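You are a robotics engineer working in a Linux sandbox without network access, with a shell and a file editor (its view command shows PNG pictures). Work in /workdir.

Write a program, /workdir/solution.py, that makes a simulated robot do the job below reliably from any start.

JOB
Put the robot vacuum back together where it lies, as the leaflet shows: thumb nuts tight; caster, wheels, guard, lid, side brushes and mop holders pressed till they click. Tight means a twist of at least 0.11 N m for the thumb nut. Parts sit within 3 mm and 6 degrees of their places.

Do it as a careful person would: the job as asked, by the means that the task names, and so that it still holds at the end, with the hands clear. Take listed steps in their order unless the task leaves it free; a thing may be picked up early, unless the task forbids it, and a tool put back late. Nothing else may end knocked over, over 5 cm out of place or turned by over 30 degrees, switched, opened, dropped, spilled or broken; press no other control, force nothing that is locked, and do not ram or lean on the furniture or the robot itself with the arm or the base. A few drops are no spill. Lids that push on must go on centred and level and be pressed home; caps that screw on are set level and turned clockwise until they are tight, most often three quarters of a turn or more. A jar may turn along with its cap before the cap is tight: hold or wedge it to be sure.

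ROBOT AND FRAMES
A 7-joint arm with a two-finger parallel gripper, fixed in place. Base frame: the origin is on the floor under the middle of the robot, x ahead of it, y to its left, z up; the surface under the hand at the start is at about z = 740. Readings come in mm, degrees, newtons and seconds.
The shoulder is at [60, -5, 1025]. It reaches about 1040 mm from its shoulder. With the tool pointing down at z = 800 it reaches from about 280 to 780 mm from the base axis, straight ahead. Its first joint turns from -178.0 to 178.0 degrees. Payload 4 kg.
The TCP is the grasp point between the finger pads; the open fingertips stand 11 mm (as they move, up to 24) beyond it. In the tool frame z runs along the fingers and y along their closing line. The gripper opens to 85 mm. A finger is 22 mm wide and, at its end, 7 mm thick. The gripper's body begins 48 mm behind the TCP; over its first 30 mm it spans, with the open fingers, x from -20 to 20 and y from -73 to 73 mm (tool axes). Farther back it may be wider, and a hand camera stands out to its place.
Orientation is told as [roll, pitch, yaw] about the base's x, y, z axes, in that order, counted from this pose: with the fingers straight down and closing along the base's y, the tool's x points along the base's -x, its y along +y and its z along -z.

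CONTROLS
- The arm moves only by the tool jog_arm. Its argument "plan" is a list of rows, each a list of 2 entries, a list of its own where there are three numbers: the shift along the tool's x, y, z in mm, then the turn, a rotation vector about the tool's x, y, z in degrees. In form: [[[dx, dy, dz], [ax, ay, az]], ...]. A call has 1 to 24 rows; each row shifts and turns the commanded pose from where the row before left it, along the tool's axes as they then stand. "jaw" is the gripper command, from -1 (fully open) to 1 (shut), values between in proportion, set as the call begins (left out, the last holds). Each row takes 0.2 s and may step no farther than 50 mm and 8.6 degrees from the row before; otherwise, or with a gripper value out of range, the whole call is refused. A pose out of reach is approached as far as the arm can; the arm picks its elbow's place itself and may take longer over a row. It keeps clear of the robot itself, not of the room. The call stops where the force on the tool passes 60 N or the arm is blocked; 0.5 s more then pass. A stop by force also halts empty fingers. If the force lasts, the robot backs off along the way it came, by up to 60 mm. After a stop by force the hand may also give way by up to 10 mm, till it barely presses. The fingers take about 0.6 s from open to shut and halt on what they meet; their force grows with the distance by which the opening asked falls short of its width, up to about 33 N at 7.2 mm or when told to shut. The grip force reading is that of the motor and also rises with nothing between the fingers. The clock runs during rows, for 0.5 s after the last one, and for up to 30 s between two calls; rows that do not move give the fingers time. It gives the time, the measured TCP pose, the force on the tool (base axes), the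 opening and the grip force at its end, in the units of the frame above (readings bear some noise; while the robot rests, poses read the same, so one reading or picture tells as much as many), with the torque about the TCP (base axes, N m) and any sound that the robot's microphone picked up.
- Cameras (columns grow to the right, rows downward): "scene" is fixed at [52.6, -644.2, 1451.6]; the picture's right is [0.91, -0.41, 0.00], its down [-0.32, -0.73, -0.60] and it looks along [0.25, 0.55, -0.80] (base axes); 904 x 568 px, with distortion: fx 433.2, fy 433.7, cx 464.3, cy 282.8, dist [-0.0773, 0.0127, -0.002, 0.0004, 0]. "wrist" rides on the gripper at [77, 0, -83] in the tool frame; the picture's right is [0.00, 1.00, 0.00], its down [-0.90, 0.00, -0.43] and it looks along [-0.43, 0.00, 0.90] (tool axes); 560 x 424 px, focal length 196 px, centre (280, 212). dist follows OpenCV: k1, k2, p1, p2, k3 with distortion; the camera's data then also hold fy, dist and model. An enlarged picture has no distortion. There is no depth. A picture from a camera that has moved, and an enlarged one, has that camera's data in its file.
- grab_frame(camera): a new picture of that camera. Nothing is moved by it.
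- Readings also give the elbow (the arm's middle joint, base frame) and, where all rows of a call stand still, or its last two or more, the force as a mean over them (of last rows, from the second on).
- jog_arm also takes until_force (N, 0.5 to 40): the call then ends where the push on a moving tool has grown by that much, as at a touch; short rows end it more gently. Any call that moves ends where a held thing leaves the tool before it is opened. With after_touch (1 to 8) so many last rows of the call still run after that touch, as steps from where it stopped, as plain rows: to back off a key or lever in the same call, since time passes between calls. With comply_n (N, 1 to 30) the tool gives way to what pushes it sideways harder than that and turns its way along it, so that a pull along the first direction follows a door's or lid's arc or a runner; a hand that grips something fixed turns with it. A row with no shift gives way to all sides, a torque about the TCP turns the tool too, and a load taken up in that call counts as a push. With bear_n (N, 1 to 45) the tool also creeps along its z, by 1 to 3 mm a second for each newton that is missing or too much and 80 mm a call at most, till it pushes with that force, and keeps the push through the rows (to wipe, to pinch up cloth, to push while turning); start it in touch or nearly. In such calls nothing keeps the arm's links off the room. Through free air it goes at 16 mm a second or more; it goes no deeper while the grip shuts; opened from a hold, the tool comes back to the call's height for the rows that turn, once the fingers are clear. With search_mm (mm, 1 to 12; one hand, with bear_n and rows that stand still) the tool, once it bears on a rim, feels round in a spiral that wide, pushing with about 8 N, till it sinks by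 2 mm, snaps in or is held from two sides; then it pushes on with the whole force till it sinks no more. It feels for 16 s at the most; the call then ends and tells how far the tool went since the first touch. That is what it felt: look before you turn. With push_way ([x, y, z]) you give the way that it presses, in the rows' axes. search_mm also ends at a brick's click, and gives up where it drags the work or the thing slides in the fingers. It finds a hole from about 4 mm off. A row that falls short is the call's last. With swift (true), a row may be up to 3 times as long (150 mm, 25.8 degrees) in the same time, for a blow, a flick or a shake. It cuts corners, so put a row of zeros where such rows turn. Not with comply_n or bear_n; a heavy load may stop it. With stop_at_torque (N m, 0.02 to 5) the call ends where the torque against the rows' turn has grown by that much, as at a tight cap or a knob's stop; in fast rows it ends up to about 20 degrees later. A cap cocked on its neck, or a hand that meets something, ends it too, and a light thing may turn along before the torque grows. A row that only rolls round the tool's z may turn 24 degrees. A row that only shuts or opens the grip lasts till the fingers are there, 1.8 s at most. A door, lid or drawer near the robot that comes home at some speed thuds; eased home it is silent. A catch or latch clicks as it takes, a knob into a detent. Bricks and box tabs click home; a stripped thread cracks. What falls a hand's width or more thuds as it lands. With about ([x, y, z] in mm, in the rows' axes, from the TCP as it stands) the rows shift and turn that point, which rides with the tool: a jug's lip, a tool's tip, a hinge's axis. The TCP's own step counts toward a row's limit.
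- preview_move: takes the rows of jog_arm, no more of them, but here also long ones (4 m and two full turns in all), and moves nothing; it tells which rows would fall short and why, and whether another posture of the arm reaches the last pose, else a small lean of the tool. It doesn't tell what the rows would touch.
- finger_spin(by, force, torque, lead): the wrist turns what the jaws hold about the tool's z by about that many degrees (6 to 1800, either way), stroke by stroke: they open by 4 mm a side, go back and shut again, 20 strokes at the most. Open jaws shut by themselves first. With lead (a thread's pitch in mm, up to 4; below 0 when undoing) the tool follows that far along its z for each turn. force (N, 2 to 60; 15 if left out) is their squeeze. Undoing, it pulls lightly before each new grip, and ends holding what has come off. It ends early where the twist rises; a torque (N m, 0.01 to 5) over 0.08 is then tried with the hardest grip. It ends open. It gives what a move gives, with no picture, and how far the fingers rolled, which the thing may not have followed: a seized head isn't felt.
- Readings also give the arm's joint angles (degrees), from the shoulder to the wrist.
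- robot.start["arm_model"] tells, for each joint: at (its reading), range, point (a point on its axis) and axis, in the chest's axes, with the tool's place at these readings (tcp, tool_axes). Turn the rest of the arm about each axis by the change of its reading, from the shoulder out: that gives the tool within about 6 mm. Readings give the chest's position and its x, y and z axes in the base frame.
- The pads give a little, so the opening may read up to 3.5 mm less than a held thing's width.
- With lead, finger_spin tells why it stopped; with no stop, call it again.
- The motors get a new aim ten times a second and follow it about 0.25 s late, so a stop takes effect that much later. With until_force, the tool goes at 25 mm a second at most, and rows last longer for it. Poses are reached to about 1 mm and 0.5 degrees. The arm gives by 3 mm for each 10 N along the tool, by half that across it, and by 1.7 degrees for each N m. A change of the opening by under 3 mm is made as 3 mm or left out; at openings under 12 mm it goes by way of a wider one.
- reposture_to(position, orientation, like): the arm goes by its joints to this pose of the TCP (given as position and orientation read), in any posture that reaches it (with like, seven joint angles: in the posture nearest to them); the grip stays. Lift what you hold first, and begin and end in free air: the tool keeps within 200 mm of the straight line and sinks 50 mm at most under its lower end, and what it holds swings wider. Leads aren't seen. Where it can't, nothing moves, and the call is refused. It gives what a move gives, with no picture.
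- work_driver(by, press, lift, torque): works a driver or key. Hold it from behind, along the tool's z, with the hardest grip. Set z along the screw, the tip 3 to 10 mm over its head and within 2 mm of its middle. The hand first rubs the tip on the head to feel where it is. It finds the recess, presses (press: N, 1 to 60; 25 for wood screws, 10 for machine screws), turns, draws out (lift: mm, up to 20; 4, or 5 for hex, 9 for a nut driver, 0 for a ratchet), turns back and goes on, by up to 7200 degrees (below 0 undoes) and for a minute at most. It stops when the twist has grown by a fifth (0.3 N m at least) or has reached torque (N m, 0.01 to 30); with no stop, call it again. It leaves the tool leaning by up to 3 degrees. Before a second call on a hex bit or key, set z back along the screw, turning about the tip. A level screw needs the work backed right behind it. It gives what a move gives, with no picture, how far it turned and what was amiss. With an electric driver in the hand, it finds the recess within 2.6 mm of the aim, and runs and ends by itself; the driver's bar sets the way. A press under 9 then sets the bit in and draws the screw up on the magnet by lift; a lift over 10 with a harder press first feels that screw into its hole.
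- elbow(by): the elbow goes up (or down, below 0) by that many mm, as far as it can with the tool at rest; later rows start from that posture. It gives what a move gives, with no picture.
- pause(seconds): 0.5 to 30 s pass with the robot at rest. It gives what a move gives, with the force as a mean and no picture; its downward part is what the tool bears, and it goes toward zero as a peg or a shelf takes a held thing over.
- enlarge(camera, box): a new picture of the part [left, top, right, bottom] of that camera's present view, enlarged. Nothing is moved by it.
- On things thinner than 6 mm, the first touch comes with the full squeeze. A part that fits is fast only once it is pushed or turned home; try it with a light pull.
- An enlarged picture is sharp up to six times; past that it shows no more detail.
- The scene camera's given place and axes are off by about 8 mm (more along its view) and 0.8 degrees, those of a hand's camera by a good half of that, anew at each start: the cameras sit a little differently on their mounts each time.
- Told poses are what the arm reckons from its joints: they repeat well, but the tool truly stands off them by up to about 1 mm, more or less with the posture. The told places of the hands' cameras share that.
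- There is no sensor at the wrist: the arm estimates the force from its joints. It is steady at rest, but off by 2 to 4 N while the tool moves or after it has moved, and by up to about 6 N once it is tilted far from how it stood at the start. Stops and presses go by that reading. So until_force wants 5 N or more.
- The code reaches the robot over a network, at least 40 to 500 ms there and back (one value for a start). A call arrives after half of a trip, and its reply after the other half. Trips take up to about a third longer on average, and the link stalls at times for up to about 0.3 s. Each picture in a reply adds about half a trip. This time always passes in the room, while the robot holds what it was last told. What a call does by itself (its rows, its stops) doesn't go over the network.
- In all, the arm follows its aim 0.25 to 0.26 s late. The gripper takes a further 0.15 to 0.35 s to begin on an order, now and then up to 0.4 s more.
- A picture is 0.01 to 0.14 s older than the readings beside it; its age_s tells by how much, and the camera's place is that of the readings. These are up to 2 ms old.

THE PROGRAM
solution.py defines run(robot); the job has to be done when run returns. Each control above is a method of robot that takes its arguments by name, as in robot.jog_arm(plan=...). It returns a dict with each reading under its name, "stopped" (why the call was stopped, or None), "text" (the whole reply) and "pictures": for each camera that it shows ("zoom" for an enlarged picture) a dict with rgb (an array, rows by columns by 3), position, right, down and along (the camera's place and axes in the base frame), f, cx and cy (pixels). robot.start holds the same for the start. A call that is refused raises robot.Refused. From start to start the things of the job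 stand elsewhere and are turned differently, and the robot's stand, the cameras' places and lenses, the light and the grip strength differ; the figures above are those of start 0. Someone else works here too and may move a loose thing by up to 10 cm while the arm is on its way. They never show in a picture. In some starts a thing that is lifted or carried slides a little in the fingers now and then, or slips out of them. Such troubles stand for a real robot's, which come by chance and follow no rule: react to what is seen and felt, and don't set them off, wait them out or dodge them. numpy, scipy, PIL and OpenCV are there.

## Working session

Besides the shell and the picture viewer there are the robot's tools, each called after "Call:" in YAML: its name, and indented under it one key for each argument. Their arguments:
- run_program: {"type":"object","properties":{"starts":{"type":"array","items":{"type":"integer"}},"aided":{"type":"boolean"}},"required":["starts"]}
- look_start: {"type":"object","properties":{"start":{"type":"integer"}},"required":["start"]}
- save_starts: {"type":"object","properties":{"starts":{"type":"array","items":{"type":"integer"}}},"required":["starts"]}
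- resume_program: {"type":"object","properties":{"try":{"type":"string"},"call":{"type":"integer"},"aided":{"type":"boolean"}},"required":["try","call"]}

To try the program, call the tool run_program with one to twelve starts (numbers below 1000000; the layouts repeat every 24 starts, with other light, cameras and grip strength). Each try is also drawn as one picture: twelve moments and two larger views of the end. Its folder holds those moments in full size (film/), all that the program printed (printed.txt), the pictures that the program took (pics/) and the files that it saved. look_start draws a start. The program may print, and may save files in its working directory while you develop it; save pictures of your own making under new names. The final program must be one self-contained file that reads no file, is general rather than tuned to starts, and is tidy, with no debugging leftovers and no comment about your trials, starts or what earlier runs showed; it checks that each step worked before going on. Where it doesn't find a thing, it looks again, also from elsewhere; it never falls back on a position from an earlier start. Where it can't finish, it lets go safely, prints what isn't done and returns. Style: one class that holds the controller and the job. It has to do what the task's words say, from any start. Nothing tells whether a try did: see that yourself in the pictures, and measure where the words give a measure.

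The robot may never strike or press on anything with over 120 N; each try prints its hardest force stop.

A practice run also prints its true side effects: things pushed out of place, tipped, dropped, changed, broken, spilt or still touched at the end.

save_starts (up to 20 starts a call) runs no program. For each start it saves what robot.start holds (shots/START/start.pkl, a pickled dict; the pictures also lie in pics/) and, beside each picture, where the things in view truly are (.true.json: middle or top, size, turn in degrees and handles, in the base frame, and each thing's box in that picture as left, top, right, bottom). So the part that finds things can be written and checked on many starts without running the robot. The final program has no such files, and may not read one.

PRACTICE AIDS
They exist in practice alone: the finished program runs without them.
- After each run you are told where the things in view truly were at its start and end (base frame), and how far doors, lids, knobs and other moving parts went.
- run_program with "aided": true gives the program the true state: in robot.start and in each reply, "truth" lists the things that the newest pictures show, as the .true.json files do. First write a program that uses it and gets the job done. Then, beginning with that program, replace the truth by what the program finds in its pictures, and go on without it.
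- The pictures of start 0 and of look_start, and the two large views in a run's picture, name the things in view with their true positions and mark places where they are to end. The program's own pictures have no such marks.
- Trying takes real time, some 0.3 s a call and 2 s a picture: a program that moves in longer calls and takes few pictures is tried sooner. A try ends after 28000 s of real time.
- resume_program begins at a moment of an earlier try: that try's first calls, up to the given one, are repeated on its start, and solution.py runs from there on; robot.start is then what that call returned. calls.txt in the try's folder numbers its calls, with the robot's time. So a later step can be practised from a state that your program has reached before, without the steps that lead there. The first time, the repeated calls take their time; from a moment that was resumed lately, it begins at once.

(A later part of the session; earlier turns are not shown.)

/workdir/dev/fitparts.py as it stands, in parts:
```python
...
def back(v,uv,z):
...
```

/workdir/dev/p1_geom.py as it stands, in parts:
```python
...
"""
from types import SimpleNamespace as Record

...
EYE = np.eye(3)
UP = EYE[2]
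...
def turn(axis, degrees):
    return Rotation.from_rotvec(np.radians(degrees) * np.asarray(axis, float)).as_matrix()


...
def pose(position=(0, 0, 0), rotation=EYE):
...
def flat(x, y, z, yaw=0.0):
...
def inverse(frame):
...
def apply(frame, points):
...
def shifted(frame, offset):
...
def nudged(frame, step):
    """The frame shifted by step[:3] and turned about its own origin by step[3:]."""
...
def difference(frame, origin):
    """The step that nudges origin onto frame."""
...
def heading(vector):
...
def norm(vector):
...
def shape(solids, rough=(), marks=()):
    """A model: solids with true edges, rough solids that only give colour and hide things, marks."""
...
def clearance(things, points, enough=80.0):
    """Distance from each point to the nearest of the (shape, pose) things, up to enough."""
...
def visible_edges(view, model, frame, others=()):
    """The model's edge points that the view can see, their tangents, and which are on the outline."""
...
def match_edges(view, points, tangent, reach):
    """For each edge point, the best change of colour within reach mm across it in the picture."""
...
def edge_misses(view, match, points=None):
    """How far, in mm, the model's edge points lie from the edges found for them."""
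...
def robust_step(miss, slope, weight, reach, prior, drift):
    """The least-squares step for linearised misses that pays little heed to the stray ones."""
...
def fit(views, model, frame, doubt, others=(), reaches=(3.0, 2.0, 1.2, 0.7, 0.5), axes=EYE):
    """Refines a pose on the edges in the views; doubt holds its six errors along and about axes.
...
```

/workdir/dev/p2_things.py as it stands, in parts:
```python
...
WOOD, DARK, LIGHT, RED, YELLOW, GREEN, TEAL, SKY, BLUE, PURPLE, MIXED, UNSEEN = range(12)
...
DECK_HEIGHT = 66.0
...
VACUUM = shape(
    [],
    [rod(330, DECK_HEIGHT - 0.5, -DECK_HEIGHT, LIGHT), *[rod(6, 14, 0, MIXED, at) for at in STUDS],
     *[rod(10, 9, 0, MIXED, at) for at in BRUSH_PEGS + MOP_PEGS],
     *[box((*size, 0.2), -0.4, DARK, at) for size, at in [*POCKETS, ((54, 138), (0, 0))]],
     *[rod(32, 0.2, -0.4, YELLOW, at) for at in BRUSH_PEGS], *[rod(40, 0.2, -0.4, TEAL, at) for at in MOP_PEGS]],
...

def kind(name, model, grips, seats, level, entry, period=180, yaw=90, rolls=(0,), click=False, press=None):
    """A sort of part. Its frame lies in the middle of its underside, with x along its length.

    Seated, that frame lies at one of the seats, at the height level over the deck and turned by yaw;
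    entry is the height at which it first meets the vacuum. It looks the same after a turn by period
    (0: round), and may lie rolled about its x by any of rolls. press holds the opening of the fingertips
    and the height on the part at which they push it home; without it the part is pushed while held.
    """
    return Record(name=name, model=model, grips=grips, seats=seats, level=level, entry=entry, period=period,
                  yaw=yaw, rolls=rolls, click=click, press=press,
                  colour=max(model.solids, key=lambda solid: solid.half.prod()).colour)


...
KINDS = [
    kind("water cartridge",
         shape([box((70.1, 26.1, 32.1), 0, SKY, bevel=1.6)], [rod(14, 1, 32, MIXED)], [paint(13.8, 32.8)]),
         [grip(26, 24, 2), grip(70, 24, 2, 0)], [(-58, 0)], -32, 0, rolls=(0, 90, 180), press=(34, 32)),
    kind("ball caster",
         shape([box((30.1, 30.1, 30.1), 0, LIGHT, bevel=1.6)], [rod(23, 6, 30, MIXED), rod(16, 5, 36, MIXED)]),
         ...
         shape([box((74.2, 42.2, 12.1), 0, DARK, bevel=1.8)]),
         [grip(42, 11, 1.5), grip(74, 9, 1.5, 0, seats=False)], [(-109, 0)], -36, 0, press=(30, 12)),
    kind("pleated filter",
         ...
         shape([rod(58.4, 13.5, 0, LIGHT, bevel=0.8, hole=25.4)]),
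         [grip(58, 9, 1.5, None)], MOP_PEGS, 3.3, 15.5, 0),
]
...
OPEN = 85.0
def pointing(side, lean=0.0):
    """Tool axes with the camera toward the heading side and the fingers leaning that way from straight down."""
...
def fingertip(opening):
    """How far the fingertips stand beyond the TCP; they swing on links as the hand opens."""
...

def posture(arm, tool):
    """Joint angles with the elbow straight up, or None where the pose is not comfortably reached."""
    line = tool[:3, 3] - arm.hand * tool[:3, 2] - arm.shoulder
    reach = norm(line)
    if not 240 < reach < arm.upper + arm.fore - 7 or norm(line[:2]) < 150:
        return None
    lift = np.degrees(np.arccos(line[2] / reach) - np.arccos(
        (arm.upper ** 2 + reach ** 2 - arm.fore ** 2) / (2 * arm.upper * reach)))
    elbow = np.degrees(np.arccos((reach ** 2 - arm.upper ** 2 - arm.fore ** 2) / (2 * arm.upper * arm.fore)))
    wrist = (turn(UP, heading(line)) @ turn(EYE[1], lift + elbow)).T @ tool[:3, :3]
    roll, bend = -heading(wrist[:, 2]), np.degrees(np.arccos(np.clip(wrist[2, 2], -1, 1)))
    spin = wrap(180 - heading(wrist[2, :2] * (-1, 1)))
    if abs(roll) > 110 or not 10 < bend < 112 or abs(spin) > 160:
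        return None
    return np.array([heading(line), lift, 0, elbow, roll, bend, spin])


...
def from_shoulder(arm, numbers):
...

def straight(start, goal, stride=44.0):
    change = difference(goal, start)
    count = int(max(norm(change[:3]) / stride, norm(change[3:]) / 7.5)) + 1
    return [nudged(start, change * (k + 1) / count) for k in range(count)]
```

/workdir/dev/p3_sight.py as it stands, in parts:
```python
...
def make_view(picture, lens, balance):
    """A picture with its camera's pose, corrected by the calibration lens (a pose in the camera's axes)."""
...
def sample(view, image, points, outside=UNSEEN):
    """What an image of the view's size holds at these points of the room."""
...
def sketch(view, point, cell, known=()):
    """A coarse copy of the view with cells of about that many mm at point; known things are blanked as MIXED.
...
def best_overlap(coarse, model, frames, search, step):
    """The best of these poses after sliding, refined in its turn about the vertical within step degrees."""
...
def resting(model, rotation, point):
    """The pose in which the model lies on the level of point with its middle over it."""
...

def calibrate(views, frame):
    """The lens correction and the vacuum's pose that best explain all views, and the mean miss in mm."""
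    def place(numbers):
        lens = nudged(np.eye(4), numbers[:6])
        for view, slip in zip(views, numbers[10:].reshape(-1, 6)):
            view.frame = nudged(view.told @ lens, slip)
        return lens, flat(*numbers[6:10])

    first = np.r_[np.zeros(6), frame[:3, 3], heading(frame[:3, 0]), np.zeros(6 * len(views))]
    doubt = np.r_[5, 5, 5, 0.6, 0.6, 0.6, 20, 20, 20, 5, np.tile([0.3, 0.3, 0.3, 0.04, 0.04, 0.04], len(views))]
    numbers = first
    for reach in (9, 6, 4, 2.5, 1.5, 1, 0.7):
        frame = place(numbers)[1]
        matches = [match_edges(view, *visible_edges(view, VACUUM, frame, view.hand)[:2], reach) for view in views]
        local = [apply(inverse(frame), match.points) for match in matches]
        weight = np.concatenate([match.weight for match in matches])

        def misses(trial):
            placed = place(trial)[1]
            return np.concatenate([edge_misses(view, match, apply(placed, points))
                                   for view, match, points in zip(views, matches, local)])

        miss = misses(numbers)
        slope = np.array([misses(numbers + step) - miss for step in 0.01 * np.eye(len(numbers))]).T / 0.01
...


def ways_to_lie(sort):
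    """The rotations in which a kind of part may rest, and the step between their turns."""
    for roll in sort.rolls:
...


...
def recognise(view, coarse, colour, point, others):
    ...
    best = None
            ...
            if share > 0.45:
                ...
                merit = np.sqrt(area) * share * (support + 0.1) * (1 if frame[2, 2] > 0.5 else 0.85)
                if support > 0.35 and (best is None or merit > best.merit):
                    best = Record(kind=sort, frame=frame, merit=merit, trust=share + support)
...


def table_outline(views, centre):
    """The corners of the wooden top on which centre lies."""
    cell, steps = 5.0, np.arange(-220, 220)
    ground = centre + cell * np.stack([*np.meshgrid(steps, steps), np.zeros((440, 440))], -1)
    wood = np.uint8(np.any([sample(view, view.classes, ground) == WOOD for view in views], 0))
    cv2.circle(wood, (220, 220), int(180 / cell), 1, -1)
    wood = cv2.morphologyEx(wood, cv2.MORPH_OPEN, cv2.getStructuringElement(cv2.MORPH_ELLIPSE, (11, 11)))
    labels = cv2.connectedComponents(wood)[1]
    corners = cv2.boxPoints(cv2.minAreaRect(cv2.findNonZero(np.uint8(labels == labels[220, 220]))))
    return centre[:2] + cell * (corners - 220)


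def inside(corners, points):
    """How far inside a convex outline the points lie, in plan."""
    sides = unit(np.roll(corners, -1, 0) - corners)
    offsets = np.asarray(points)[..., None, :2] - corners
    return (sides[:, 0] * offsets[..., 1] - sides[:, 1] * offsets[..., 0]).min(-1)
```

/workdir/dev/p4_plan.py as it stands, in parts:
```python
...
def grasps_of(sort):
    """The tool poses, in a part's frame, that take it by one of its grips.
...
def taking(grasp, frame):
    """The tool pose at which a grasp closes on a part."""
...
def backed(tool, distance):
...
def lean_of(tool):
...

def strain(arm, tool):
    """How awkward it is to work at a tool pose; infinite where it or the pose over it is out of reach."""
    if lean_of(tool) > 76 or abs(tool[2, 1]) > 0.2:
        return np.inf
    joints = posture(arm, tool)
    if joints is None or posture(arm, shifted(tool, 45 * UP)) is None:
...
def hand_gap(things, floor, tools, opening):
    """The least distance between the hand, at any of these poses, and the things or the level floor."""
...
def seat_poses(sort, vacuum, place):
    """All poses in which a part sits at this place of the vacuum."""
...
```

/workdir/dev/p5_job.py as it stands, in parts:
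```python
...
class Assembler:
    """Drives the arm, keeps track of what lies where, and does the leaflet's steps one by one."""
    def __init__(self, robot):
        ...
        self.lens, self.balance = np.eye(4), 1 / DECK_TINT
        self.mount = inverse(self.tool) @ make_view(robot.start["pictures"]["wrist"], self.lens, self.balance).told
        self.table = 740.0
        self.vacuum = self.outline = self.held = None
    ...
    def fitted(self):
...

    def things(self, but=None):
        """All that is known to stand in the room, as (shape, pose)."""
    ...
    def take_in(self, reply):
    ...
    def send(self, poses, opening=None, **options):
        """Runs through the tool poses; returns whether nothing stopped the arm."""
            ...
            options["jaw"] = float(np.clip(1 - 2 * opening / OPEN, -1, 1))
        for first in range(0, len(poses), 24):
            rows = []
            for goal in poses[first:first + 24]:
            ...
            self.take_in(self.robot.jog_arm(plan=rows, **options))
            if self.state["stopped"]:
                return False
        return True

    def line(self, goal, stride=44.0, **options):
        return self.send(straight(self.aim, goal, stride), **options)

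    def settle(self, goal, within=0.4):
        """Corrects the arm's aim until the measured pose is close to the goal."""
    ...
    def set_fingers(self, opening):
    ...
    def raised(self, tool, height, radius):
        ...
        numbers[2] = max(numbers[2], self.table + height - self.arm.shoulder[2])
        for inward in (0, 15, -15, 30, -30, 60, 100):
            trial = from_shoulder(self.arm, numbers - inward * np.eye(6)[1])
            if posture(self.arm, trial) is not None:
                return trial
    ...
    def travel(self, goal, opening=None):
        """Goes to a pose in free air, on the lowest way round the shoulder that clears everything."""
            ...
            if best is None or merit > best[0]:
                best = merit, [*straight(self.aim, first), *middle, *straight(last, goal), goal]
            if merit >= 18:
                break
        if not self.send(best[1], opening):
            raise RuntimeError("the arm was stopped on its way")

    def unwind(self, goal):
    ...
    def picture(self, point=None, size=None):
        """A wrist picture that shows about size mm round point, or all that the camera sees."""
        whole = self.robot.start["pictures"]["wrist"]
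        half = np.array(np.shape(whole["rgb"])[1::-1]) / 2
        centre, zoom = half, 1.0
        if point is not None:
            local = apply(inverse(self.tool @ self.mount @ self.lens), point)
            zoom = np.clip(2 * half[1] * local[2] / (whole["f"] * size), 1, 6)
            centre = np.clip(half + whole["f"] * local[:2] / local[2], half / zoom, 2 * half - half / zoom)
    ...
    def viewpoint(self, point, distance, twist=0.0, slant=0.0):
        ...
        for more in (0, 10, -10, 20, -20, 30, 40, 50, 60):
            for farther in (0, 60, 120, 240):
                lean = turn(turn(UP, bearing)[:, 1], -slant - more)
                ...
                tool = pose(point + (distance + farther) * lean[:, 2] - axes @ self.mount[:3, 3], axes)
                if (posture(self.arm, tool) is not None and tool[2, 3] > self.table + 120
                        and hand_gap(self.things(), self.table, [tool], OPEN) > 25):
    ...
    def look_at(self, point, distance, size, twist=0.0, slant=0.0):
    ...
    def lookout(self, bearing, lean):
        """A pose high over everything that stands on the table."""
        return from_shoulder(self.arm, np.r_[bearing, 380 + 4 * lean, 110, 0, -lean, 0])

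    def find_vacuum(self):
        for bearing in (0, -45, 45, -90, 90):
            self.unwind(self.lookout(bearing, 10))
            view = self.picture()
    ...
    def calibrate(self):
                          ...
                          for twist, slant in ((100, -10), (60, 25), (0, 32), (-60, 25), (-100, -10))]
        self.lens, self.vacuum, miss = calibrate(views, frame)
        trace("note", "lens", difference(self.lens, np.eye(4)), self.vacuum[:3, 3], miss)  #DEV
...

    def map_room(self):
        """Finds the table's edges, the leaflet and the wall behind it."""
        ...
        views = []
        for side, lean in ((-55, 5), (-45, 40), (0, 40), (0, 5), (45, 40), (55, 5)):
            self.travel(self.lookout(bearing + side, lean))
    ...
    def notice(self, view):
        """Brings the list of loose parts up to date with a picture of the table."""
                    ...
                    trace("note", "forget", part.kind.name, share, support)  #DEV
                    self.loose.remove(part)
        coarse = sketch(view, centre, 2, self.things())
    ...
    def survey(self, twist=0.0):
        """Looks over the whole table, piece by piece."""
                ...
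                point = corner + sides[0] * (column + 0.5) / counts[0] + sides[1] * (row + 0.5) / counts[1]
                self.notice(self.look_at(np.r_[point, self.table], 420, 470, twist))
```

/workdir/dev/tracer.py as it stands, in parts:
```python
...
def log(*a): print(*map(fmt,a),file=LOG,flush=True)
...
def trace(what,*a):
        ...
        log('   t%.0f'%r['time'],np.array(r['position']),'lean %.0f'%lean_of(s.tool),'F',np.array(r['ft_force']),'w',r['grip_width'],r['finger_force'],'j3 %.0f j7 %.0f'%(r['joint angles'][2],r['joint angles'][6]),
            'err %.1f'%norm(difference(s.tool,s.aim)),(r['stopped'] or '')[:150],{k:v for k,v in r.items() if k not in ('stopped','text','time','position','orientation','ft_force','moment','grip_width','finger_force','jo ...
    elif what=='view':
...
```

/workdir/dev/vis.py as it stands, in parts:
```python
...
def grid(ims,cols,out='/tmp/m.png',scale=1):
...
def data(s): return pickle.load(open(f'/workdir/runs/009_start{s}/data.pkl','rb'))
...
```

```bash
cd /workdir; tail -5 runs/010_start17/log.txt; tail -3 runs/010_start17/calls.txt | cut -c1-400; grep -h '##' runs/010_start{0,4,21}/log.txt; grep -c . runs/010_start4/log.txt; tail -12 runs/010_start4/log.txt
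```

```text
   t23 [378.10 -55.50 963.70] lean 32 F [-0.70 0.20 -0.10] w 85.20 0.10 j3 -29 j7 33 err 0.8  {'mean force': [-0.75, 0.31, -0.2], "joints allow a turn about the tool's z of": [0.0, -260.0]}
   t27 [407.00 -6.90 968.70] lean 31 F [-1.00 -0.70 1.00] w 85.20 0.00 j3 -71 j7 -34 err 0.9  {'mean force': [-1.02, -0.58, 0.94], "joints allow a turn about the tool's z of": [180.0, -40.0]}
   t30 [560.20 -26.30 995.40] lean 16 F [-0.90 -1.00 -0.80] w 85.20 0.00 j3 -103 j7 -75 err 0.6  {'mean force': [-0.72, -0.63, -0.38], "joints allow a turn about the tool's z of": [110.0, -280.0]}
## lens [-0.91 -1.44 -5.08 0.29 -0.36 0.04] [510.58 -75.38 811.04] 0.12
   t35 [412.50 -271.30 1075.00] lean 5 F [-0.20 0.30 0.10] w 85.20 0.00 j3 -86 j7 -5 err 211.2  {'out of reach, approached as far as the arm can': 'row 15 (row 15: joint 1 at its end (1 is at the shoulder); short by 23.0 mm and 2.0 degrees)', "joints allow a turn about the tool's z of": [170.0, -180.0]}
13 30.4 s jog_arm
14 30.6 s enlarge
15 34.9 s jog_arm
## vacuum 0.82
## lens [-2.42 -0.52 -1.23 -0.13 0.21 0.01] [429.92 -79.45 806.30] 0.11
## leaflet [691.32 -154.50 740.11] 1.98 0.78 0.67 [74.92 -794.45 919.92 -794.45 919.92 1015.55 74.92 1015.55]
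## forget battery cover -0.43 0.33
## forget battery cover -0.12 0.32
## forget ball caster -1.09 0.28
## forget ball caster -1.21 0.16
## vacuum 0.76
## lens [1.85 1.06 8.69 -0.01 0.11 -0.01] [566.54 209.27 805.89] 0.11
## leaflet [811.40 221.14 739.89] 0.19 0.85 0.62 [176.54 -505.73 1021.54 -505.73 1021.54 1304.27 176.54 1304.27]
## forget battery cover -0.31 0.18
## forget battery cover 0.59 0.07
## vacuum 0.85
## lens [4.31 0.42 6.92 0.23 -0.40 -0.39] [388.81 -288.89 805.03] 0.09
## leaflet [583.54 -453.46 738.79] -52.83 0.84 0.76 [-368.69 -546.39 231.31 -1146.39 1793.81 416.11 1193.81 1016.11]
## forget battery cover -0.27 0.24
## forget battery cover -0.34 0.29
## forget ball caster -1.27 0.03
74
   t140 [564.50 716.20 1042.90] lean 41 F [2.60 -0.50 0.70] w 85.10 0.00 j3 7 j7 2 err 0.7  {'mean force': [1.37, -0.71, 1.09], "joints allow a turn about the tool's z of": [180.0, -180.0]}
   view 22
   t143 [402.40 721.80 990.70] lean 40 F [1.10 -1.50 0.30] w 85.10 0.00 j3 6 j7 5 err 1.0  {'mean force': [0.9, -1.2, 0.67], "joints allow a turn about the tool's z of": [210.0, -210.0]}
   view 23
   t146 [243.60 753.60 1023.70] lean 31 F [1.50 -0.40 1.40] w 85.10 0.10 j3 5 j7 2 err 0.7  {'mean force': [1.04, -1.12, 1.53], "joints allow a turn about the tool's z of": [190.0, -190.0]}
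   view 24
   t150 [235.60 923.80 949.90] lean 50 F [0.20 -1.60 -0.80] w 85.10 0.00 j3 3 j7 2 err 1.2  {'mean force': [0.61, -0.65, 0.1], "joints allow a turn about the tool's z of": [190.0, -190.0]}
   view 25
   t153 [379.40 863.20 1041.40] lean 51 F [1.00 -0.60 0.60] w 85.10 0.20 j3 4 j7 2 err 0.8  {'mean force': [1.8, -1.68, 0.83], "joints allow a turn about the tool's z of": [190.0, -180.0]}
   view 26
   t156 [523.00 841.80 979.80] lean 60 F [1.60 -2.10 1.00] w 85.10 0.00 j3 3 j7 4 err 0.7  {'mean force': [1.33, -1.12, 1.27], "joints allow a turn about the tool's z of": [210.0, -200.0]}
   view 27
```

```bash
cd /workdir; cat >> dev/vis.py <<'E'
import json,os
def pic(f):
    j=json.load(open(f[:-4]+'.json')); j=j.get('camera_data',j)
    j['rgb']=np.array(Image.open(f).convert('RGB')); return j
def zooms(run): return [pic(f) for f in sorted(glob.glob(f'/workdir/runs/{run}/pics/*_zoom.png'))]
E
cat runs/010_start17/pics/005_zoom.json; ls runs/010_start17/pics; cat > /tmp/a.py <<'E'
import sys; sys.path.insert(0,'/workdir/dev')
from vis import *
np.set_printoptions(suppress=True,precision=2,linewidth=150)
I=np.eye(4)
for name,P,F in (('17',zooms('010_start17')[1:7],flat(514,-75,806.2,0.15)),('17b',[p for p,_ in data(17)['cal']],flat(514,-75,806.2,0.15)),('21',zooms('010_start21')[1:7],flat(389,-290,806.2,-45.1))):
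  print(name)
  for p in P:
    v=make_view(p,I,np.ones(3)); G,sup=fit([v],VACUUM,F,(10,10,10,2,2,2),(),(9,6,4,2,1,.7,.5))
    cam=F@inverse(G)@v.frame; print(difference(inverse(v.told)@cam,I),sup,p.get('age_s'))
E
python3 /tmp/a.py
```

```text
{"position": [506.9, -80.1, 1185.9], "right": [-0.1798, -0.9837, 0.0005], "down": [-0.9495, 0.1736, 0.2615], "along": [-0.2573, 0.0466, -0.9652], "f": 387.9, "cx": 280.0, "cy": 317.0, "age_s": 0.045}000_scene.json
000_scene.png
000_wrist.json
000_wrist.png
003_zoom.json
003_zoom.png
005_zoom.json
005_zoom.png
008_zoom.json
008_zoom.png
010_zoom.json
010_zoom.png
013_zoom.json
013_zoom.png
015_zoom.json
015_zoom.png
018_zoom.json
018_zoom.png
17
[ -6.16 -20.51  -4.83  -2.65   0.46  -0.17] 0.3154158215010142 0.045
[ 0.17 -2.82 -0.09  0.44 -0.36 -0.05] 0.9937040923399789 0.043
[-0.41 -3.82  0.23  0.41 -0.36  0.03] 0.9127789046653145 0.042
[-1.54 -3.75 -0.15  0.37 -0.38 -0.  ] 0.911764705882353 0.05
[-2.09 -2.9   0.15  0.31 -0.41  0.01] 0.9036511156186613 0.032
[-2.03 -2.87 -0.47  0.21 -0.31 -0.05] 0.9938900203665988 0.038
17b
[-1.47 -4.88 -0.16  0.23 -0.38 -0.01] 0.9918699186991868 0.051
[ 0.28 -2.97 -0.11  0.42 -0.34 -0.03] 0.9989775051124744 0.029
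[-2.2  -2.65  0.34  0.3  -0.27 -0.03] 0.9938335046248713 0.022
[ 0.02 12.6   2.25  1.72 -0.39  0.03] 0.42596348884381346 0.036
[-2.04 -2.78  0.33  0.33 -0.35  0.01] 0.8995943204868154 0.039
[-0.65 -3.79  0.29  0.36 -0.29 -0.02] 0.9229208924949289 0.052
21
[ 4.9  -0.55  5.51  0.22 -0.51 -0.36] 0.9797160243407708 0.05
[ 4.62  2.05  5.96  0.33 -0.36 -0.3 ] 0.9989594172736732 0.035
[ 5.66  0.95  6.26  0.2  -0.35 -0.25] 0.8975659229208924 0.022
[ 5.05 -0.25  5.45  0.3  -0.44 -0.27] 0.8935091277890467 0.049
[ 3.62 -0.58  5.93  0.24 -0.43 -0.26] 0.8947906026557713 0.019
[ 3.28 -0.77  5.67  0.07 -0.32 -0.27] 0.9829605963791267 0.048
```

```bash
cd /workdir; cat > /tmp/a.py <<'E'
import sys; sys.path.insert(0,'/workdir/dev')
from vis import *
ims=[]
for run,c in (('010_start0',(430,-80)),('010_start4',(567,210)),('010_start21',(389,-290))):
    vs=[make_view(p,np.eye(4),np.array([1.03,1,.97])) for p in zooms(run)[7:13]]
    cell, steps = 5.0, np.arange(-220, 220)
    ground = np.r_[c,740] + cell * np.stack([*np.meshgrid(steps, steps), np.zeros((440, 440))], -1)
    S=np.array([sample(v,v.classes,ground) for v in vs])
    w=(S==WOOD).sum(0)/np.maximum((S!=UNSEEN).sum(0),1)
    ims+=[vs[1].rgb,vs[2].rgb,np.dstack([np.uint8(w*255)]*3)[::-1]]
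grid(ims,3,scale=.9)
E
python3 /tmp/a.py
```

```text
(no output)
```

View /tmp/m.png

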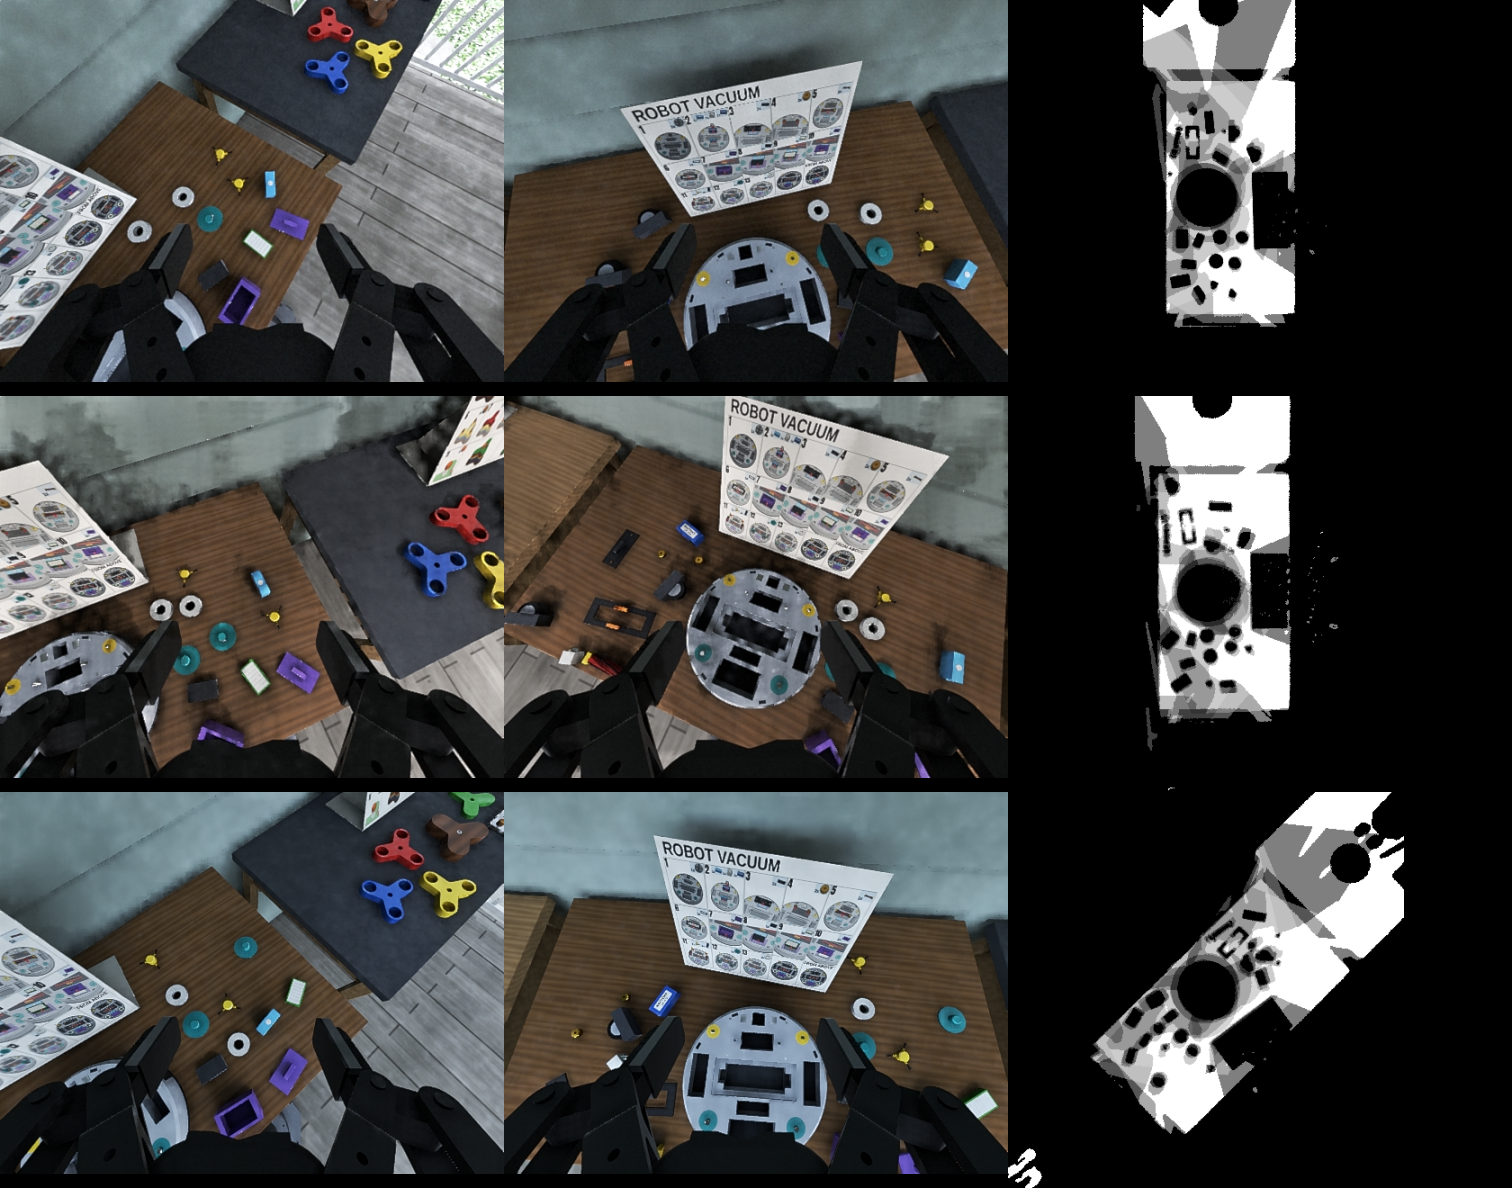

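```bash
cd /workdir; python3 - <<'E'
s=open('/workdir/dev/p3_sight.py').read()
old=s[s.index('def calibrate('):s.index('def ways_to_lie')]
new='''def calibrate(views, frame, deck):
    """The lens correction and the vacuum's pose that best explain the views, given the felt height of its deck."""
    seen = []
    for view in views:
        shown = best_overlap(sketch(view, frame[:3, 3], 2), VACUUM, [frame], 25, 3)[0]
        shown, support = fit([view], VACUUM, shown, (8, 8, 8, 0.7, 0.7, 2), (), (5, 4, 3, 2, 1.2, 0.7, 0.5))
        if support > 0.65:
            match = match_edges(view, *visible_edges(view, VACUUM, shown, view.hand)[:2], 0.6)
            seen.append((view, match, apply(inverse(shown), match.points)))
    if len(seen) < 4:
        raise RuntimeError("the vacuum's edges are not clear in the pictures")

    def misses(numbers):
        for (view, _, _), slip in zip(seen, numbers[10:].reshape(-1, 6)):
            view.frame = nudged(view.told @ nudged(np.eye(4), numbers[:6]), slip)
        return np.concatenate([edge_misses(view, match, apply(flat(*numbers[6:10]), local))
                               for view, match, local in seen])

    numbers = first = np.r_[np.zeros(6), frame[:2, 3], deck or frame[2, 3], heading(frame[:3, 0]), np.zeros(6 * len(seen))]
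    doubt = np.r_[6, 6, 6, 0.6, 0.6, 0.6, 20, 20, 0.1 if deck else 20, 5, np.tile([0.3] * 3 + [0.04] * 3, len(seen))]
    weight = np.concatenate([match.weight for _, match, _ in seen])
    for reach in (50, 10, 2, 0.8):
        miss = misses(numbers)
        slope = np.array([misses(numbers + step) - miss for step in 0.01 * np.eye(len(numbers))]).T / 0.01
        numbers = numbers + robust_step(miss, slope, weight, reach, np.diag(doubt ** -2.0), numbers - first)
    for view in views:
        view.frame = view.told
    return nudged(np.eye(4), numbers[:6]), flat(*numbers[6:10])


'''
s=s.replace(old,new)
old=s[s.index('def table_outline('):s.index('def inside(')]
new='''def table_outline(views, centre):
    """The corners of the wooden top on which centre lies, as far as 900 mm from it."""
    steps = 5.0 * np.arange(-180, 181)
    grid = np.stack([*np.meshgrid(steps, steps), np.zeros((361, 361))], -1)

    def wood(frame):
        mask = np.any([sample(view, view.classes, apply(frame, grid)) == WOOD for view in views], 0)
        return cv2.morphologyEx(np.uint8(mask), cv2.MORPH_OPEN, cv2.getStructuringElement(cv2.MORPH_ELLIPSE, (9, 9)))

    near = wood(pose(centre)) * (np.linalg.norm(grid, axis=-1) < 560)
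    frame = flat(*centre, cv2.minAreaRect(cv2.findNonZero(near))[2])
    mask = wood(frame)
    (left, right), (low, high) = (steps[profile > 0.4 * profile.max()][[0, -1]] for profile in (mask.sum(0), mask.sum(1)))
    return apply(frame, [(left, low, 0), (right, low, 0), (right, high, 0), (left, high, 0)])[:, :2]


'''
s=s.replace(old,new)
s=s.replace("if support > 0.35 and (best is None","if support > 0.35 and share + support > 1.15 and (best is None")
open('/workdir/dev/p3_sight.py','w').write(s)

s=open('/workdir/dev/p2_things.py').read()
s=s.replace('''def posture(arm, tool):
    """Joint angles with the elbow straight up, or None where the pose is not comfortably reached."""''','''def posture(arm, tool, least_lift=5.0):
    """Joint angles with the elbow straight up, or None where the pose is not comfortably reached."""''')
s=s.replace("if abs(roll) > 110 or","if lift < least_lift or abs(roll) > 110 or")
s=s.replace('''def straight(start, goal, stride=44.0):
    change = difference(goal, start)
    count = int(max(norm(change[:3]) / stride, norm(change[3:]) / 7.5)) + 1''','''def straight(start, goal, stride=48.0):
    change = difference(goal, start)
    count = int(max(norm(change[:3]) / stride, norm(change[3:]) / 8.3)) + 1''')
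open('/workdir/dev/p2_things.py','w').write(s)

s=open('/workdir/dev/p5_job.py').read()
s=s.replace('''        for first in range(0, len(poses), 24):
''','''        poses = [step for start, goal in zip([self.aim, *poses], poses) for step in straight(start, goal)]
        for first in range(0, len(poses), 24):
''')
s=s.replace('''            if self.state["stopped"]:
                return False
''','''            if self.state["stopped"] or self.aim is not goal:
                return False
''')
s=s.replace("def line(self, goal, stride=44.0","def line(self, goal, stride=48.0")
s=s.replace('''for inward in (0, 15, -15, 30, -30, 60, 100):
            trial = from_shoulder(self.arm, numbers - inward * np.eye(6)[1])
            if posture(self.arm, trial) is not None:''','''for inward in (0, 15, -15, 30, -30, 60, -60, 100, -100, -150):
            trial = from_shoulder(self.arm, numbers - inward * np.eye(6)[1])
            if posture(self.arm, trial, 12) is not None:''')
s=s.replace('''merit, [*straight(self.aim, first), *middle, *straight(last, goal), goal]
            if merit >= 18:
                break
        if not self.send(best[1], opening):
            raise RuntimeError("the arm was stopped on its way")
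''','''merit, [first, *middle, goal, goal]
            if merit >= 18:
                break
        path = best[1]
        while path:
            piece, path = (path, []) if len(path) < 16 else (path[:12], path[12:])
            if not self.send(piece, opening):
                raise RuntimeError("the arm was stopped on its way")
            if abs(self.state["joint angles"][2]) > 12:
                self.take_in(self.robot.elbow(by=150))
''')
s=s.replace("for farther in (0, 60, 120, 240):","for farther in (0, 60, 120, 240, 400):")
s=s.replace("if (posture(self.arm, tool) is not None and","if (posture(self.arm, tool, 14) is not None and")
s=s.replace("np.r_[bearing, 380 + 4 * lean, 110, 0, -lean, 0]","np.r_[bearing, 450 + 5 * lean, 100 + lean, 0, -lean, 0]")
s=s.replace("self.lookout(bearing, 10)","self.lookout(bearing, 5)").replace("((-55, 5), (-45, 40), (0, 40), (0, 5), (45, 40), (55, 5))","((-55, 0), (-45, 32), (0, 32), (0, 0), (45, 32), (55, 0))")
old=s[s.index('        self.lens, self.vacuum, miss = calibrate'):s.index('    def map_room')]
new='''        self.lens, self.vacuum = calibrate(views, frame, None)
        self.table = self.vacuum[2, 3] - DECK_HEIGHT
        trace("note", "lens", difference(self.lens, np.eye(4)), self.vacuum[:3, 3])  #DEV
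        spot = min(apply(self.vacuum, [(-68, 56, 0), (-68, -56, 0)]), key=lambda point: -norm(point[:2]))
        tool = pose(spot + fingertip(0) * UP, pointing(heading(self.vacuum[:3, 1]) + 180 * (self.vacuum[0, 1] < 0)))
        tool = pose(spot + fingertip(0) * UP, pointing(heading(spot - self.arm.shoulder)))
        self.travel(shifted(tool, 25 * UP), 0)
        self.line(shifted(tool, 7 * UP))
        if not self.touch(shifted(tool, -8 * UP), 8):
            raise RuntimeError("the deck is not where it is seen")
        self.lens, self.vacuum = calibrate(views, frame, self.tool[2, 3] - fingertip(0))
        self.table = self.vacuum[2, 3] - DECK_HEIGHT
        trace("note", "lens", difference(self.lens, np.eye(4)), self.vacuum[:3, 3])  #DEV

'''
new=new.replace('''        tool = pose(spot + fingertip(0) * UP, pointing(heading(self.vacuum[:3, 1]) + 180 * (self.vacuum[0, 1] < 0)))
''','').replace("min(apply(self.vacuum, [(-68, 56, 0), (-68, -56, 0)]), key=lambda point: -norm(point[:2]))","apply(self.vacuum, (-60, 62, 0))")
s=s.replace(old,new)
s=s.replace('''    def settle(self''','''    def touch(self, goal, force, stride=1.5):
        """Creeps toward the goal; returns whether something was met on the way."""
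        return not self.line(goal, stride, until_force=force)

    def settle(self''')
s=s.replace("self.loose.remove(part)","self.forget(part)")
s=s.replace('''    def things(self''','''    def forget(self, part):
        self.loose = [other for other in self.loose if other is not part]

    def things(self''')
s=s.replace('''                self.notice(self.look_at(np.r_[point, self.table], 420, 470, twist))
''','''                if norm(point - self.arm.shoulder[:2]) < 1120:
                    self.notice(self.look_at(np.r_[point, self.table], 420, 470, twist))
''')
s+='''
    # ------------------------------------------------------------ planning

    def fits(self, tool, grasp, things, margin):
        """Whether the opened hand has room at a tool pose and on its way there."""
        return hand_gap(things, self.table, [tool, backed(tool, 22), backed(tool, 50)], grasp.opening) > margin

    def free_spots(self, part):
        """Bare places on the table within easy reach, the roomiest first."""
        steps = np.arange(-700.0, 701, 20)
        points = np.array([(x, y, self.table + 8) for x in steps for y in steps]) + self.arm.shoulder * (1, 1, 0)
        radius = np.linalg.norm(points[:, :2] - self.arm.shoulder[:2], axis=1)
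        chosen = (radius > 330) & (radius < 640) & (inside(self.outline, points) > 110)
        chosen &= np.linalg.norm(points[:, :2] - self.vacuum[:2, 3], axis=1) < 560
        points, radius = points[chosen], radius[chosen]
        room = clearance(self.things(part), points, 120.0)
        merit = room - 0.08 * np.abs(radius - 490) - 0.02 * np.linalg.norm(points - part.frame[:3, 3], axis=1)
        spots = []
        for index in np.argsort(-merit):
            if room[index] > 30 and all(norm(points[index] - spot) > 70 for spot in spots):
                spots.append(points[index])
            if len(spots) == 4:
                break
        return [spot - 8 * UP for spot in spots]

    def next_move(self, part, frame, place, stops, margin):
        """The best grasp of a part lying at frame and where to take it, if it gets home with that many stops."""
        sort, things = part.kind, self.things(part)
        if stops == 0:
            goals = seat_poses(sort, self.vacuum, place) if frame[2, 2] > 0.9 else []
        else:
            lying = frame[:3, :3] if stops > 1 else EYE
            goals = [resting(sort.model, turn(UP, yaw) @ lying, spot)
                     for spot in self.free_spots(part) for yaw in range(0, 360, 20)]
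        picks = [(grasp.cost + strain(self.arm, taking(grasp, frame)), grasp)
                 for grasp in self.grasps[sort.name] if goals and (stops or grasp.seats) and faces_down(frame @ grasp.local)
                 and faces_down(goals[0] @ grasp.local)]
        picks = sorted((pick for pick in picks if pick[0] < np.inf), key=lambda pick: pick[0])
        picks = islice((pick for pick in picks if self.fits(taking(pick[1], frame), pick[1], things, margin)), 10)
        options = [(cost + strain(self.arm, goal @ grasp.local) + (0.05 * index if stops else 0), index, grasp)
                   for cost, grasp in picks for index, goal in enumerate(goals)]
        dead_ends = set()
        for cost, index, grasp in sorted(options, key=lambda option: option[0]):
            goal = goals[index]
            if cost == np.inf or index in dead_ends:
                continue
            if stops == 0:
                if self.fits(shifted(goal, (sort.entry - sort.level) * UP) @ grasp.local, grasp, things, 1.0):
                    return Record(grasp=grasp, goal=goal, final=True)
            elif self.fits(goal @ grasp.local, grasp, things, margin + 3):
                if (clearance(things, apply(goal, sort.model.hull)).min() > 12
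                        and self.next_move(part, goal, place, stops - 1, margin)):
                    return Record(grasp=grasp, goal=goal, final=False)
                dead_ends.add(index)
        return None

    def plan(self, part, place):
        for margin in (4.0, 1.0):
            for stops in range(3):
                move = self.next_move(part, part.frame, place, stops, margin)
                if move:
                    return move
        raise RuntimeError("the hand cannot get at it")
'''
open('/workdir/dev/p5_job.py','w').write(s)
s=open('/workdir/dev/p4_plan.py').read()
s=s.replace('''def strain(arm''','''def faces_down(tool):
    """Whether the fingers point more or less down, with their closing line level."""
    return tool[2, 2] < -0.24 and abs(tool[2, 1]) < 0.2


def strain(arm''').replace('''    if lean_of(tool) > 76 or abs(tool[2, 1]) > 0.2:
        return np.inf
''','')
open('/workdir/dev/p4_plan.py','w').write(s)
s=open('/workdir/dev/p1_geom.py').read()
s=s.replace('from types import','from itertools import islice\nfrom types import')
s=s.replace('''    return Rotation.from_rotvec(np.radians(degrees) * np.asarray(axis, float)).as_matrix()''','''    return cv2.Rodrigues(np.radians(degrees) * np.asarray(axis, float))[0]''')
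open('/workdir/dev/p1_geom.py','w').write(s)
s=open('/workdir/dev/tracer.py').read()
s=s.replace("'pictures','truth')","'pictures','truth','mean force',\"joints allow a turn about the tool's z of\")")
open('/workdir/dev/tracer.py','w').write(s)
E
cat > /tmp/a.py <<'E'
import sys,time; sys.path.insert(0,'/workdir/dev')
from vis import *
np.set_printoptions(suppress=True,precision=2,linewidth=150)
I=np.eye(4)
for run,F in (('010_start17',flat(510,-75,806,0)),('010_start21',flat(389,-290,806,-45))):
    vs=[make_view(p,I,np.array([1.05,1,.95])) for p in zooms(run)[1:7]]
    for d in (None,806.2):
        t=time.time(); l,G=calibrate(vs,F,d); print(difference(l,I),G[:3,3],time.time()-t)
for run,c in (('010_start0',(430,-80)),('010_start4',(567,210)),('010_start21',(389,-290))):
    vs=[make_view(p,np.eye(4),np.array([1.03,1,.97])) for p in zooms(run)[7:13]]
    print(table_outline(vs,np.r_[c,740.]).ravel())
E
python3 /tmp/a.py
```

```text
[-1.08 -2.96  0.04  0.34 -0.36  0.03] [512.9  -75.46 806.05] 2.129758834838867
[-1.08 -2.94 -0.11  0.34 -0.36  0.03] [512.88 -75.45 806.2 ] 2.0082643032073975
[ 4.27  0.41  6.93  0.23 -0.39 -0.38] [ 388.82 -288.89  805.02] 2.230170249938965
[ 4.27  0.58  5.82  0.23 -0.39 -0.38] [ 388.74 -288.82  806.17] 2.2025837898254395
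[ 920. -775.  920.  820.  205.  820.  205. -775.]
[1013.45 -485.56 1033.08 1104.31  308.13 1113.26  288.5  -476.61]
[  230.53 -1133.81  1374.06    -7.6    868.85   505.39  -274.69  -620.82]
```

```bash
cd /workdir; cat >> dev/p5_job.py <<'E'

    # ------------------------------------------------------------ handling

    def best_known(self, sort):
        return max((part for part in self.loose if part.kind is sort), key=lambda part: part.trust, default=None)

    def approach(self, sort, place):
        """Goes over a loose part of this kind and plans its next move from a close picture."""
        for _ in range(6):
            part = self.best_known(sort)
            if part is None:
                raise RuntimeError("it is not to be seen")
            move = self.plan(part, place)
            planned = taking(move.grasp, part.frame)
            self.travel(shifted(backed(planned, 45), 30 * UP), OPEN)
            self.notice(self.picture(apply(part.frame, sort.model.middle), 2 * sort.model.radius + 130))
            tool = taking(move.grasp, part.frame)
            if (any(other is part for other in self.loose) and norm(difference(tool, planned)) < 12
                    and self.fits(tool, move.grasp, self.things(part), 0.5)):
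                return part, move
        raise RuntimeError("it does not lie still")

    def take(self, part, grasp):
        """Closes the fingers on a part and lifts it."""
        tool = taking(grasp, part.frame)
        self.send([backed(tool, 40), backed(tool, 32), backed(tool, 28), backed(tool, 26)], grasp.opening)
        self.settle(backed(tool, 26), 0.8)
        self.touch(tool, 10, 4)
        short = (tool[:3, 3] - self.tool[:3, 3]) @ tool[:3, 2]
        if short > 3:
            self.line(backed(tool, 50))
            raise RuntimeError("the fingers met something")
        self.set_fingers(max(grasp.width - part.kind.squeeze, 0))
        trace("note", "gripped", part.kind.name, grasp.width, self.opening, self.state["finger_force"])  #DEV
        self.held = Record(kind=part.kind, local=inverse(backed(tool, -0) @ pose((0, 0, 0))) @ tool @ inverse(grasp.local),
                           width=self.opening)
        self.held.local[2, 3] += short
        self.forget(part)
        self.send([shifted(self.aim, height * UP) for height in (5, 15, 45)])

    def check_hold(self, view):
        """Measures how the part sits in the fingers."""
        held = self.held
        frame, support = fit([view], held.kind.model, view.tool @ held.local,
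                             (2.5, 1.5, 1.5, 1, 3, 2 if held.kind.period else 0.01), (), (3.5, 2.2, 1.3, 0.8, 0.5), view.tool[:3, :3])
        local = inverse(view.tool) @ frame
        trace("note", "hold", difference(local, held.local), support)  #DEV
        held.local = local
        trace("view", self, view)  #DEV

    def check_vacuum(self, view):
        """Measures where the vacuum is as seen from this very posture."""
        others = self.fitted() + ([(self.held.kind.model, view.tool @ self.held.local)] if self.held else [])
        frame, support = fit([view], VACUUM, self.vacuum, (1.5, 1.5, 0.5, 0.02, 0.02, 0.5), others)
        trace("note", "vacuum", difference(frame, self.vacuum), support)  #DEV
        self.vacuum = flat(*frame[:3, 3], heading(frame[:3, 0]))
        trace("view", self, view)  #DEV

    def look_at_hold(self):
        model = self.held.kind.model
        self.check_hold(self.picture(apply(self.tool @ self.held.local, model.middle), 2 * model.radius + 30))

    def let_go(self, room=8.0):
        """Opens the fingers a little and draws them back."""
        width, self.held = self.held.width, None
        self.set_fingers(min(width + room + 2, OPEN))
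        self.send([backed(self.aim, 8), backed(self.aim, 30), shifted(backed(self.aim, 35), 15 * UP)])

    def set_down(self, goal):
        """Stands the held part on the table."""
        sort = self.held.kind
        self.travel(shifted(goal, 45 * UP) @ inverse(self.held.local))
        self.look_at_hold()
        tool = goal @ inverse(self.held.local)
        self.line(shifted(tool, 6 * UP), 20)
        self.touch(shifted(tool, -3 * UP), 6)
        self.let_go()
        self.loose.append(Record(kind=sort, frame=goal, trust=3.0))

    def insert(self, goal):
        """Lowers the held part into its seat, as far as the fingers can go with it."""
        sort = self.held.kind
        seat = inverse(self.vacuum) @ goal

        def tool_at(height):
            return self.vacuum @ shifted(seat, (height - sort.level) * UP) @ inverse(self.held.local)

        self.travel(tool_at(sort.entry + 38))
        for height in (sort.entry + 5, sort.entry + 3):
            self.look_at_hold()
            self.check_vacuum(self.picture(apply(self.vacuum, np.r_[seat[:2, 3], 0]), 240))
            self.settle(tool_at(height))
        tip = apply(inverse(self.held.local), (0, 0, fingertip(self.opening)))[2]
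        lowest = max(sort.level - 3, 2 - tip) if sort.press else sort.level - 3

        def level():
            return (inverse(self.vacuum) @ self.tool @ self.held.local)[2, 3]

        self.touch(shifted(self.aim, (lowest - level()) * UP), 8)
        trace("note", "lowered", level(), lowest)  #DEV
        if level() > max(sort.entry - 2.5, lowest + 1):
            self.send([self.aim] * 3, bear_n=12, search_mm=3)
            self.aim = self.tool
            trace("note", "searched", level(), self.state["text"])  #DEV
            if level() > lowest + 1:
                self.touch(shifted(self.aim, (lowest - level()) * UP), 12)
                trace("note", "lowered", level(), lowest)  #DEV
        if sort.click and not sort.press:
            self.send([self.aim] * 12, bear_n=35)
            self.aim = self.tool
            trace("note", "pressed", level(), self.state["text"])  #DEV
        if sort.name == "thumb nut":
            self.take_in(self.robot.finger_spin(by=1800, force=20, torque=0.15, lead=1.0))
            self.aim = self.tool
            trace("note", "spun", level(), self.state["text"])  #DEV
        axes = self.tool[:3, :3]
        self.let_go()
        part = Record(kind=sort, seat=seat)
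        if sort.press:
            self.push_home(part)
        self.seated.append(part)

    def push_home(self, part):
        sort = part.kind
        opening, top = sort.press
        frame = self.vacuum @ part.seat
        sides = [heading(frame[:3, 1]) + yaw for yaw in (0, 180)]
        tools = [pose(apply(frame, (0, 0, top + fingertip(opening))), pointing(side)) for side in sides]
        tool = min(tools, key=lambda tool: strain(self.arm, tool) + norm(difference(tool, self.aim)[3:]) / 100)
        height = sort.entry - sort.level
        self.send([shifted(tool, (height + 14) * UP)] * 3, opening)
        self.line(shifted(tool, (height - 2) * UP))
        self.touch(shifted(tool, -12 * UP), 35 if sort.click else 12, 2.5)
        trace("note", "pushed", self.tool[2, 3] - tool[2, 3], self.state["text"])  #DEV
        self.line(shifted(tool, (height + 14) * UP))

    def fit_part(self, sort, place):
        for _ in range(4):
            part, move = self.approach(sort, place)
            trace("note", "move", sort.name, "final", move.final, "tilt", move.grasp.tilt, "skew", move.grasp.skew)  #DEV
            self.take(part, move.grasp)
            if move.final:
                self.insert(move.goal)
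                return
            self.set_down(move.goal)
E
python3 - <<'E'
s=open('/workdir/dev/p2_things.py').read()
s=s.replace("click=False, press=None):","click=False, press=None,\n         squeeze=9.0):").replace("click=click, press=press,","click=click, press=press, squeeze=squeeze,")
s=s.replace("-36, 0, press=(30, 12))","-36, 0, press=(30, 12), squeeze=4)").replace("MOP_PEGS, 3.3, 15.5, 0)","MOP_PEGS, 3.3, 15.5, 0, squeeze=4)")
open('/workdir/dev/p2_things.py','w').write(s)
s=open('/workdir/dev/p5_job.py').read()
s=s.replace("local=inverse(backed(tool, -0) @ pose((0, 0, 0))) @ tool @ inverse(grasp.local),\n                           width","local=inverse(grasp.local), width")
s=s.replace('''        whole = self.robot.start["pictures"]["wrist"]
        half = np.array(np.shape(whole["rgb"])[1::-1]) / 2
''','''        half = np.array(self.camera.rgb.shape[1::-1]) / 2
''').replace('whole["f"]','self.camera.f')
s=s.replace('''        self.mount = inverse(self.tool) @ make_view(robot.start["pictures"]["wrist"], self.lens, self.balance).told
''','''        self.camera = make_view(robot.start["pictures"]["wrist"], self.lens, self.balance)
        self.mount = inverse(self.tool) @ self.camera.told
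''')
open('/workdir/dev/p5_job.py','w').write(s)
E
cat > dev/runner.py <<'E'
import sys,time,pickle,json,os,collections,traceback
from p5_job import *
import tracer
class Proxy:
    def __init__(s,r,n=0): s._r=r; s.n=n; s.start=r.start; s.Refused=r.Refused
    def __getattr__(s,k):
        f=getattr(s._r,k)
        def g(**kw):
            out=f(**kw); s.n+=1; return out
        return g
BY={k.name:k for k in KINDS}
def save(a,tag):
    d={k:v for k,v in a.__dict__.items() if k not in('robot','grasps')}
    pickle.dump((a.robot.n,d),open(f'ck_{tag}.pkl','wb')); tracer.log('#### checkpoint',tag,'call',a.robot.n)
def load(robot,path):
    n,d=pickle.load(open(path,'rb')); a=Assembler.__new__(Assembler); a.__dict__.update(d); a.robot=Proxy(robot,n)
    a.grasps={k.name:grasps_of(k) for k in KINDS}
    for p in a.loose+a.seated:
        p.kind=BY[p.kind.name]
        if hasattr(p,'seat'): p.seat[2,3]=p.kind.level
    return a
STEPS=[(k,p) for k in KINDS for p in k.seats]
def go(robot,ck=None,first=0,last=20):
    if ck: a=load(robot,ck)
    else:
        a=Assembler(Proxy(robot)); a.calibrate(); a.map_room(); a.survey()
        c=collections.Counter(p.kind.name for p in a.loose)
        print('cpu',round(time.process_time()),'wrong counts',{k.name:c[k.name] for k in KINDS if c[k.name]!=len(k.seats)})
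    for i in range(first,last):
        save(a,i); k,p=STEPS[i]
        try: a.fit_part(k,p)
        except RuntimeError as e: print(i,k.name,e); break
    save(a,last); print('cpu',round(time.process_time()))
    if not a.held: trace('view',a,a.look_at(a.vacuum[:3,3],300,350))
E
cat > solution.py <<'E'
import sys; sys.path.insert(0,'/workdir/dev')
from runner import *
def run(robot): go(robot,None,0,3)
E
cd /tmp && python3 -c "
import sys; sys.path.insert(0,'/workdir/dev')
from runner import *"
```

```text
(no output)
```

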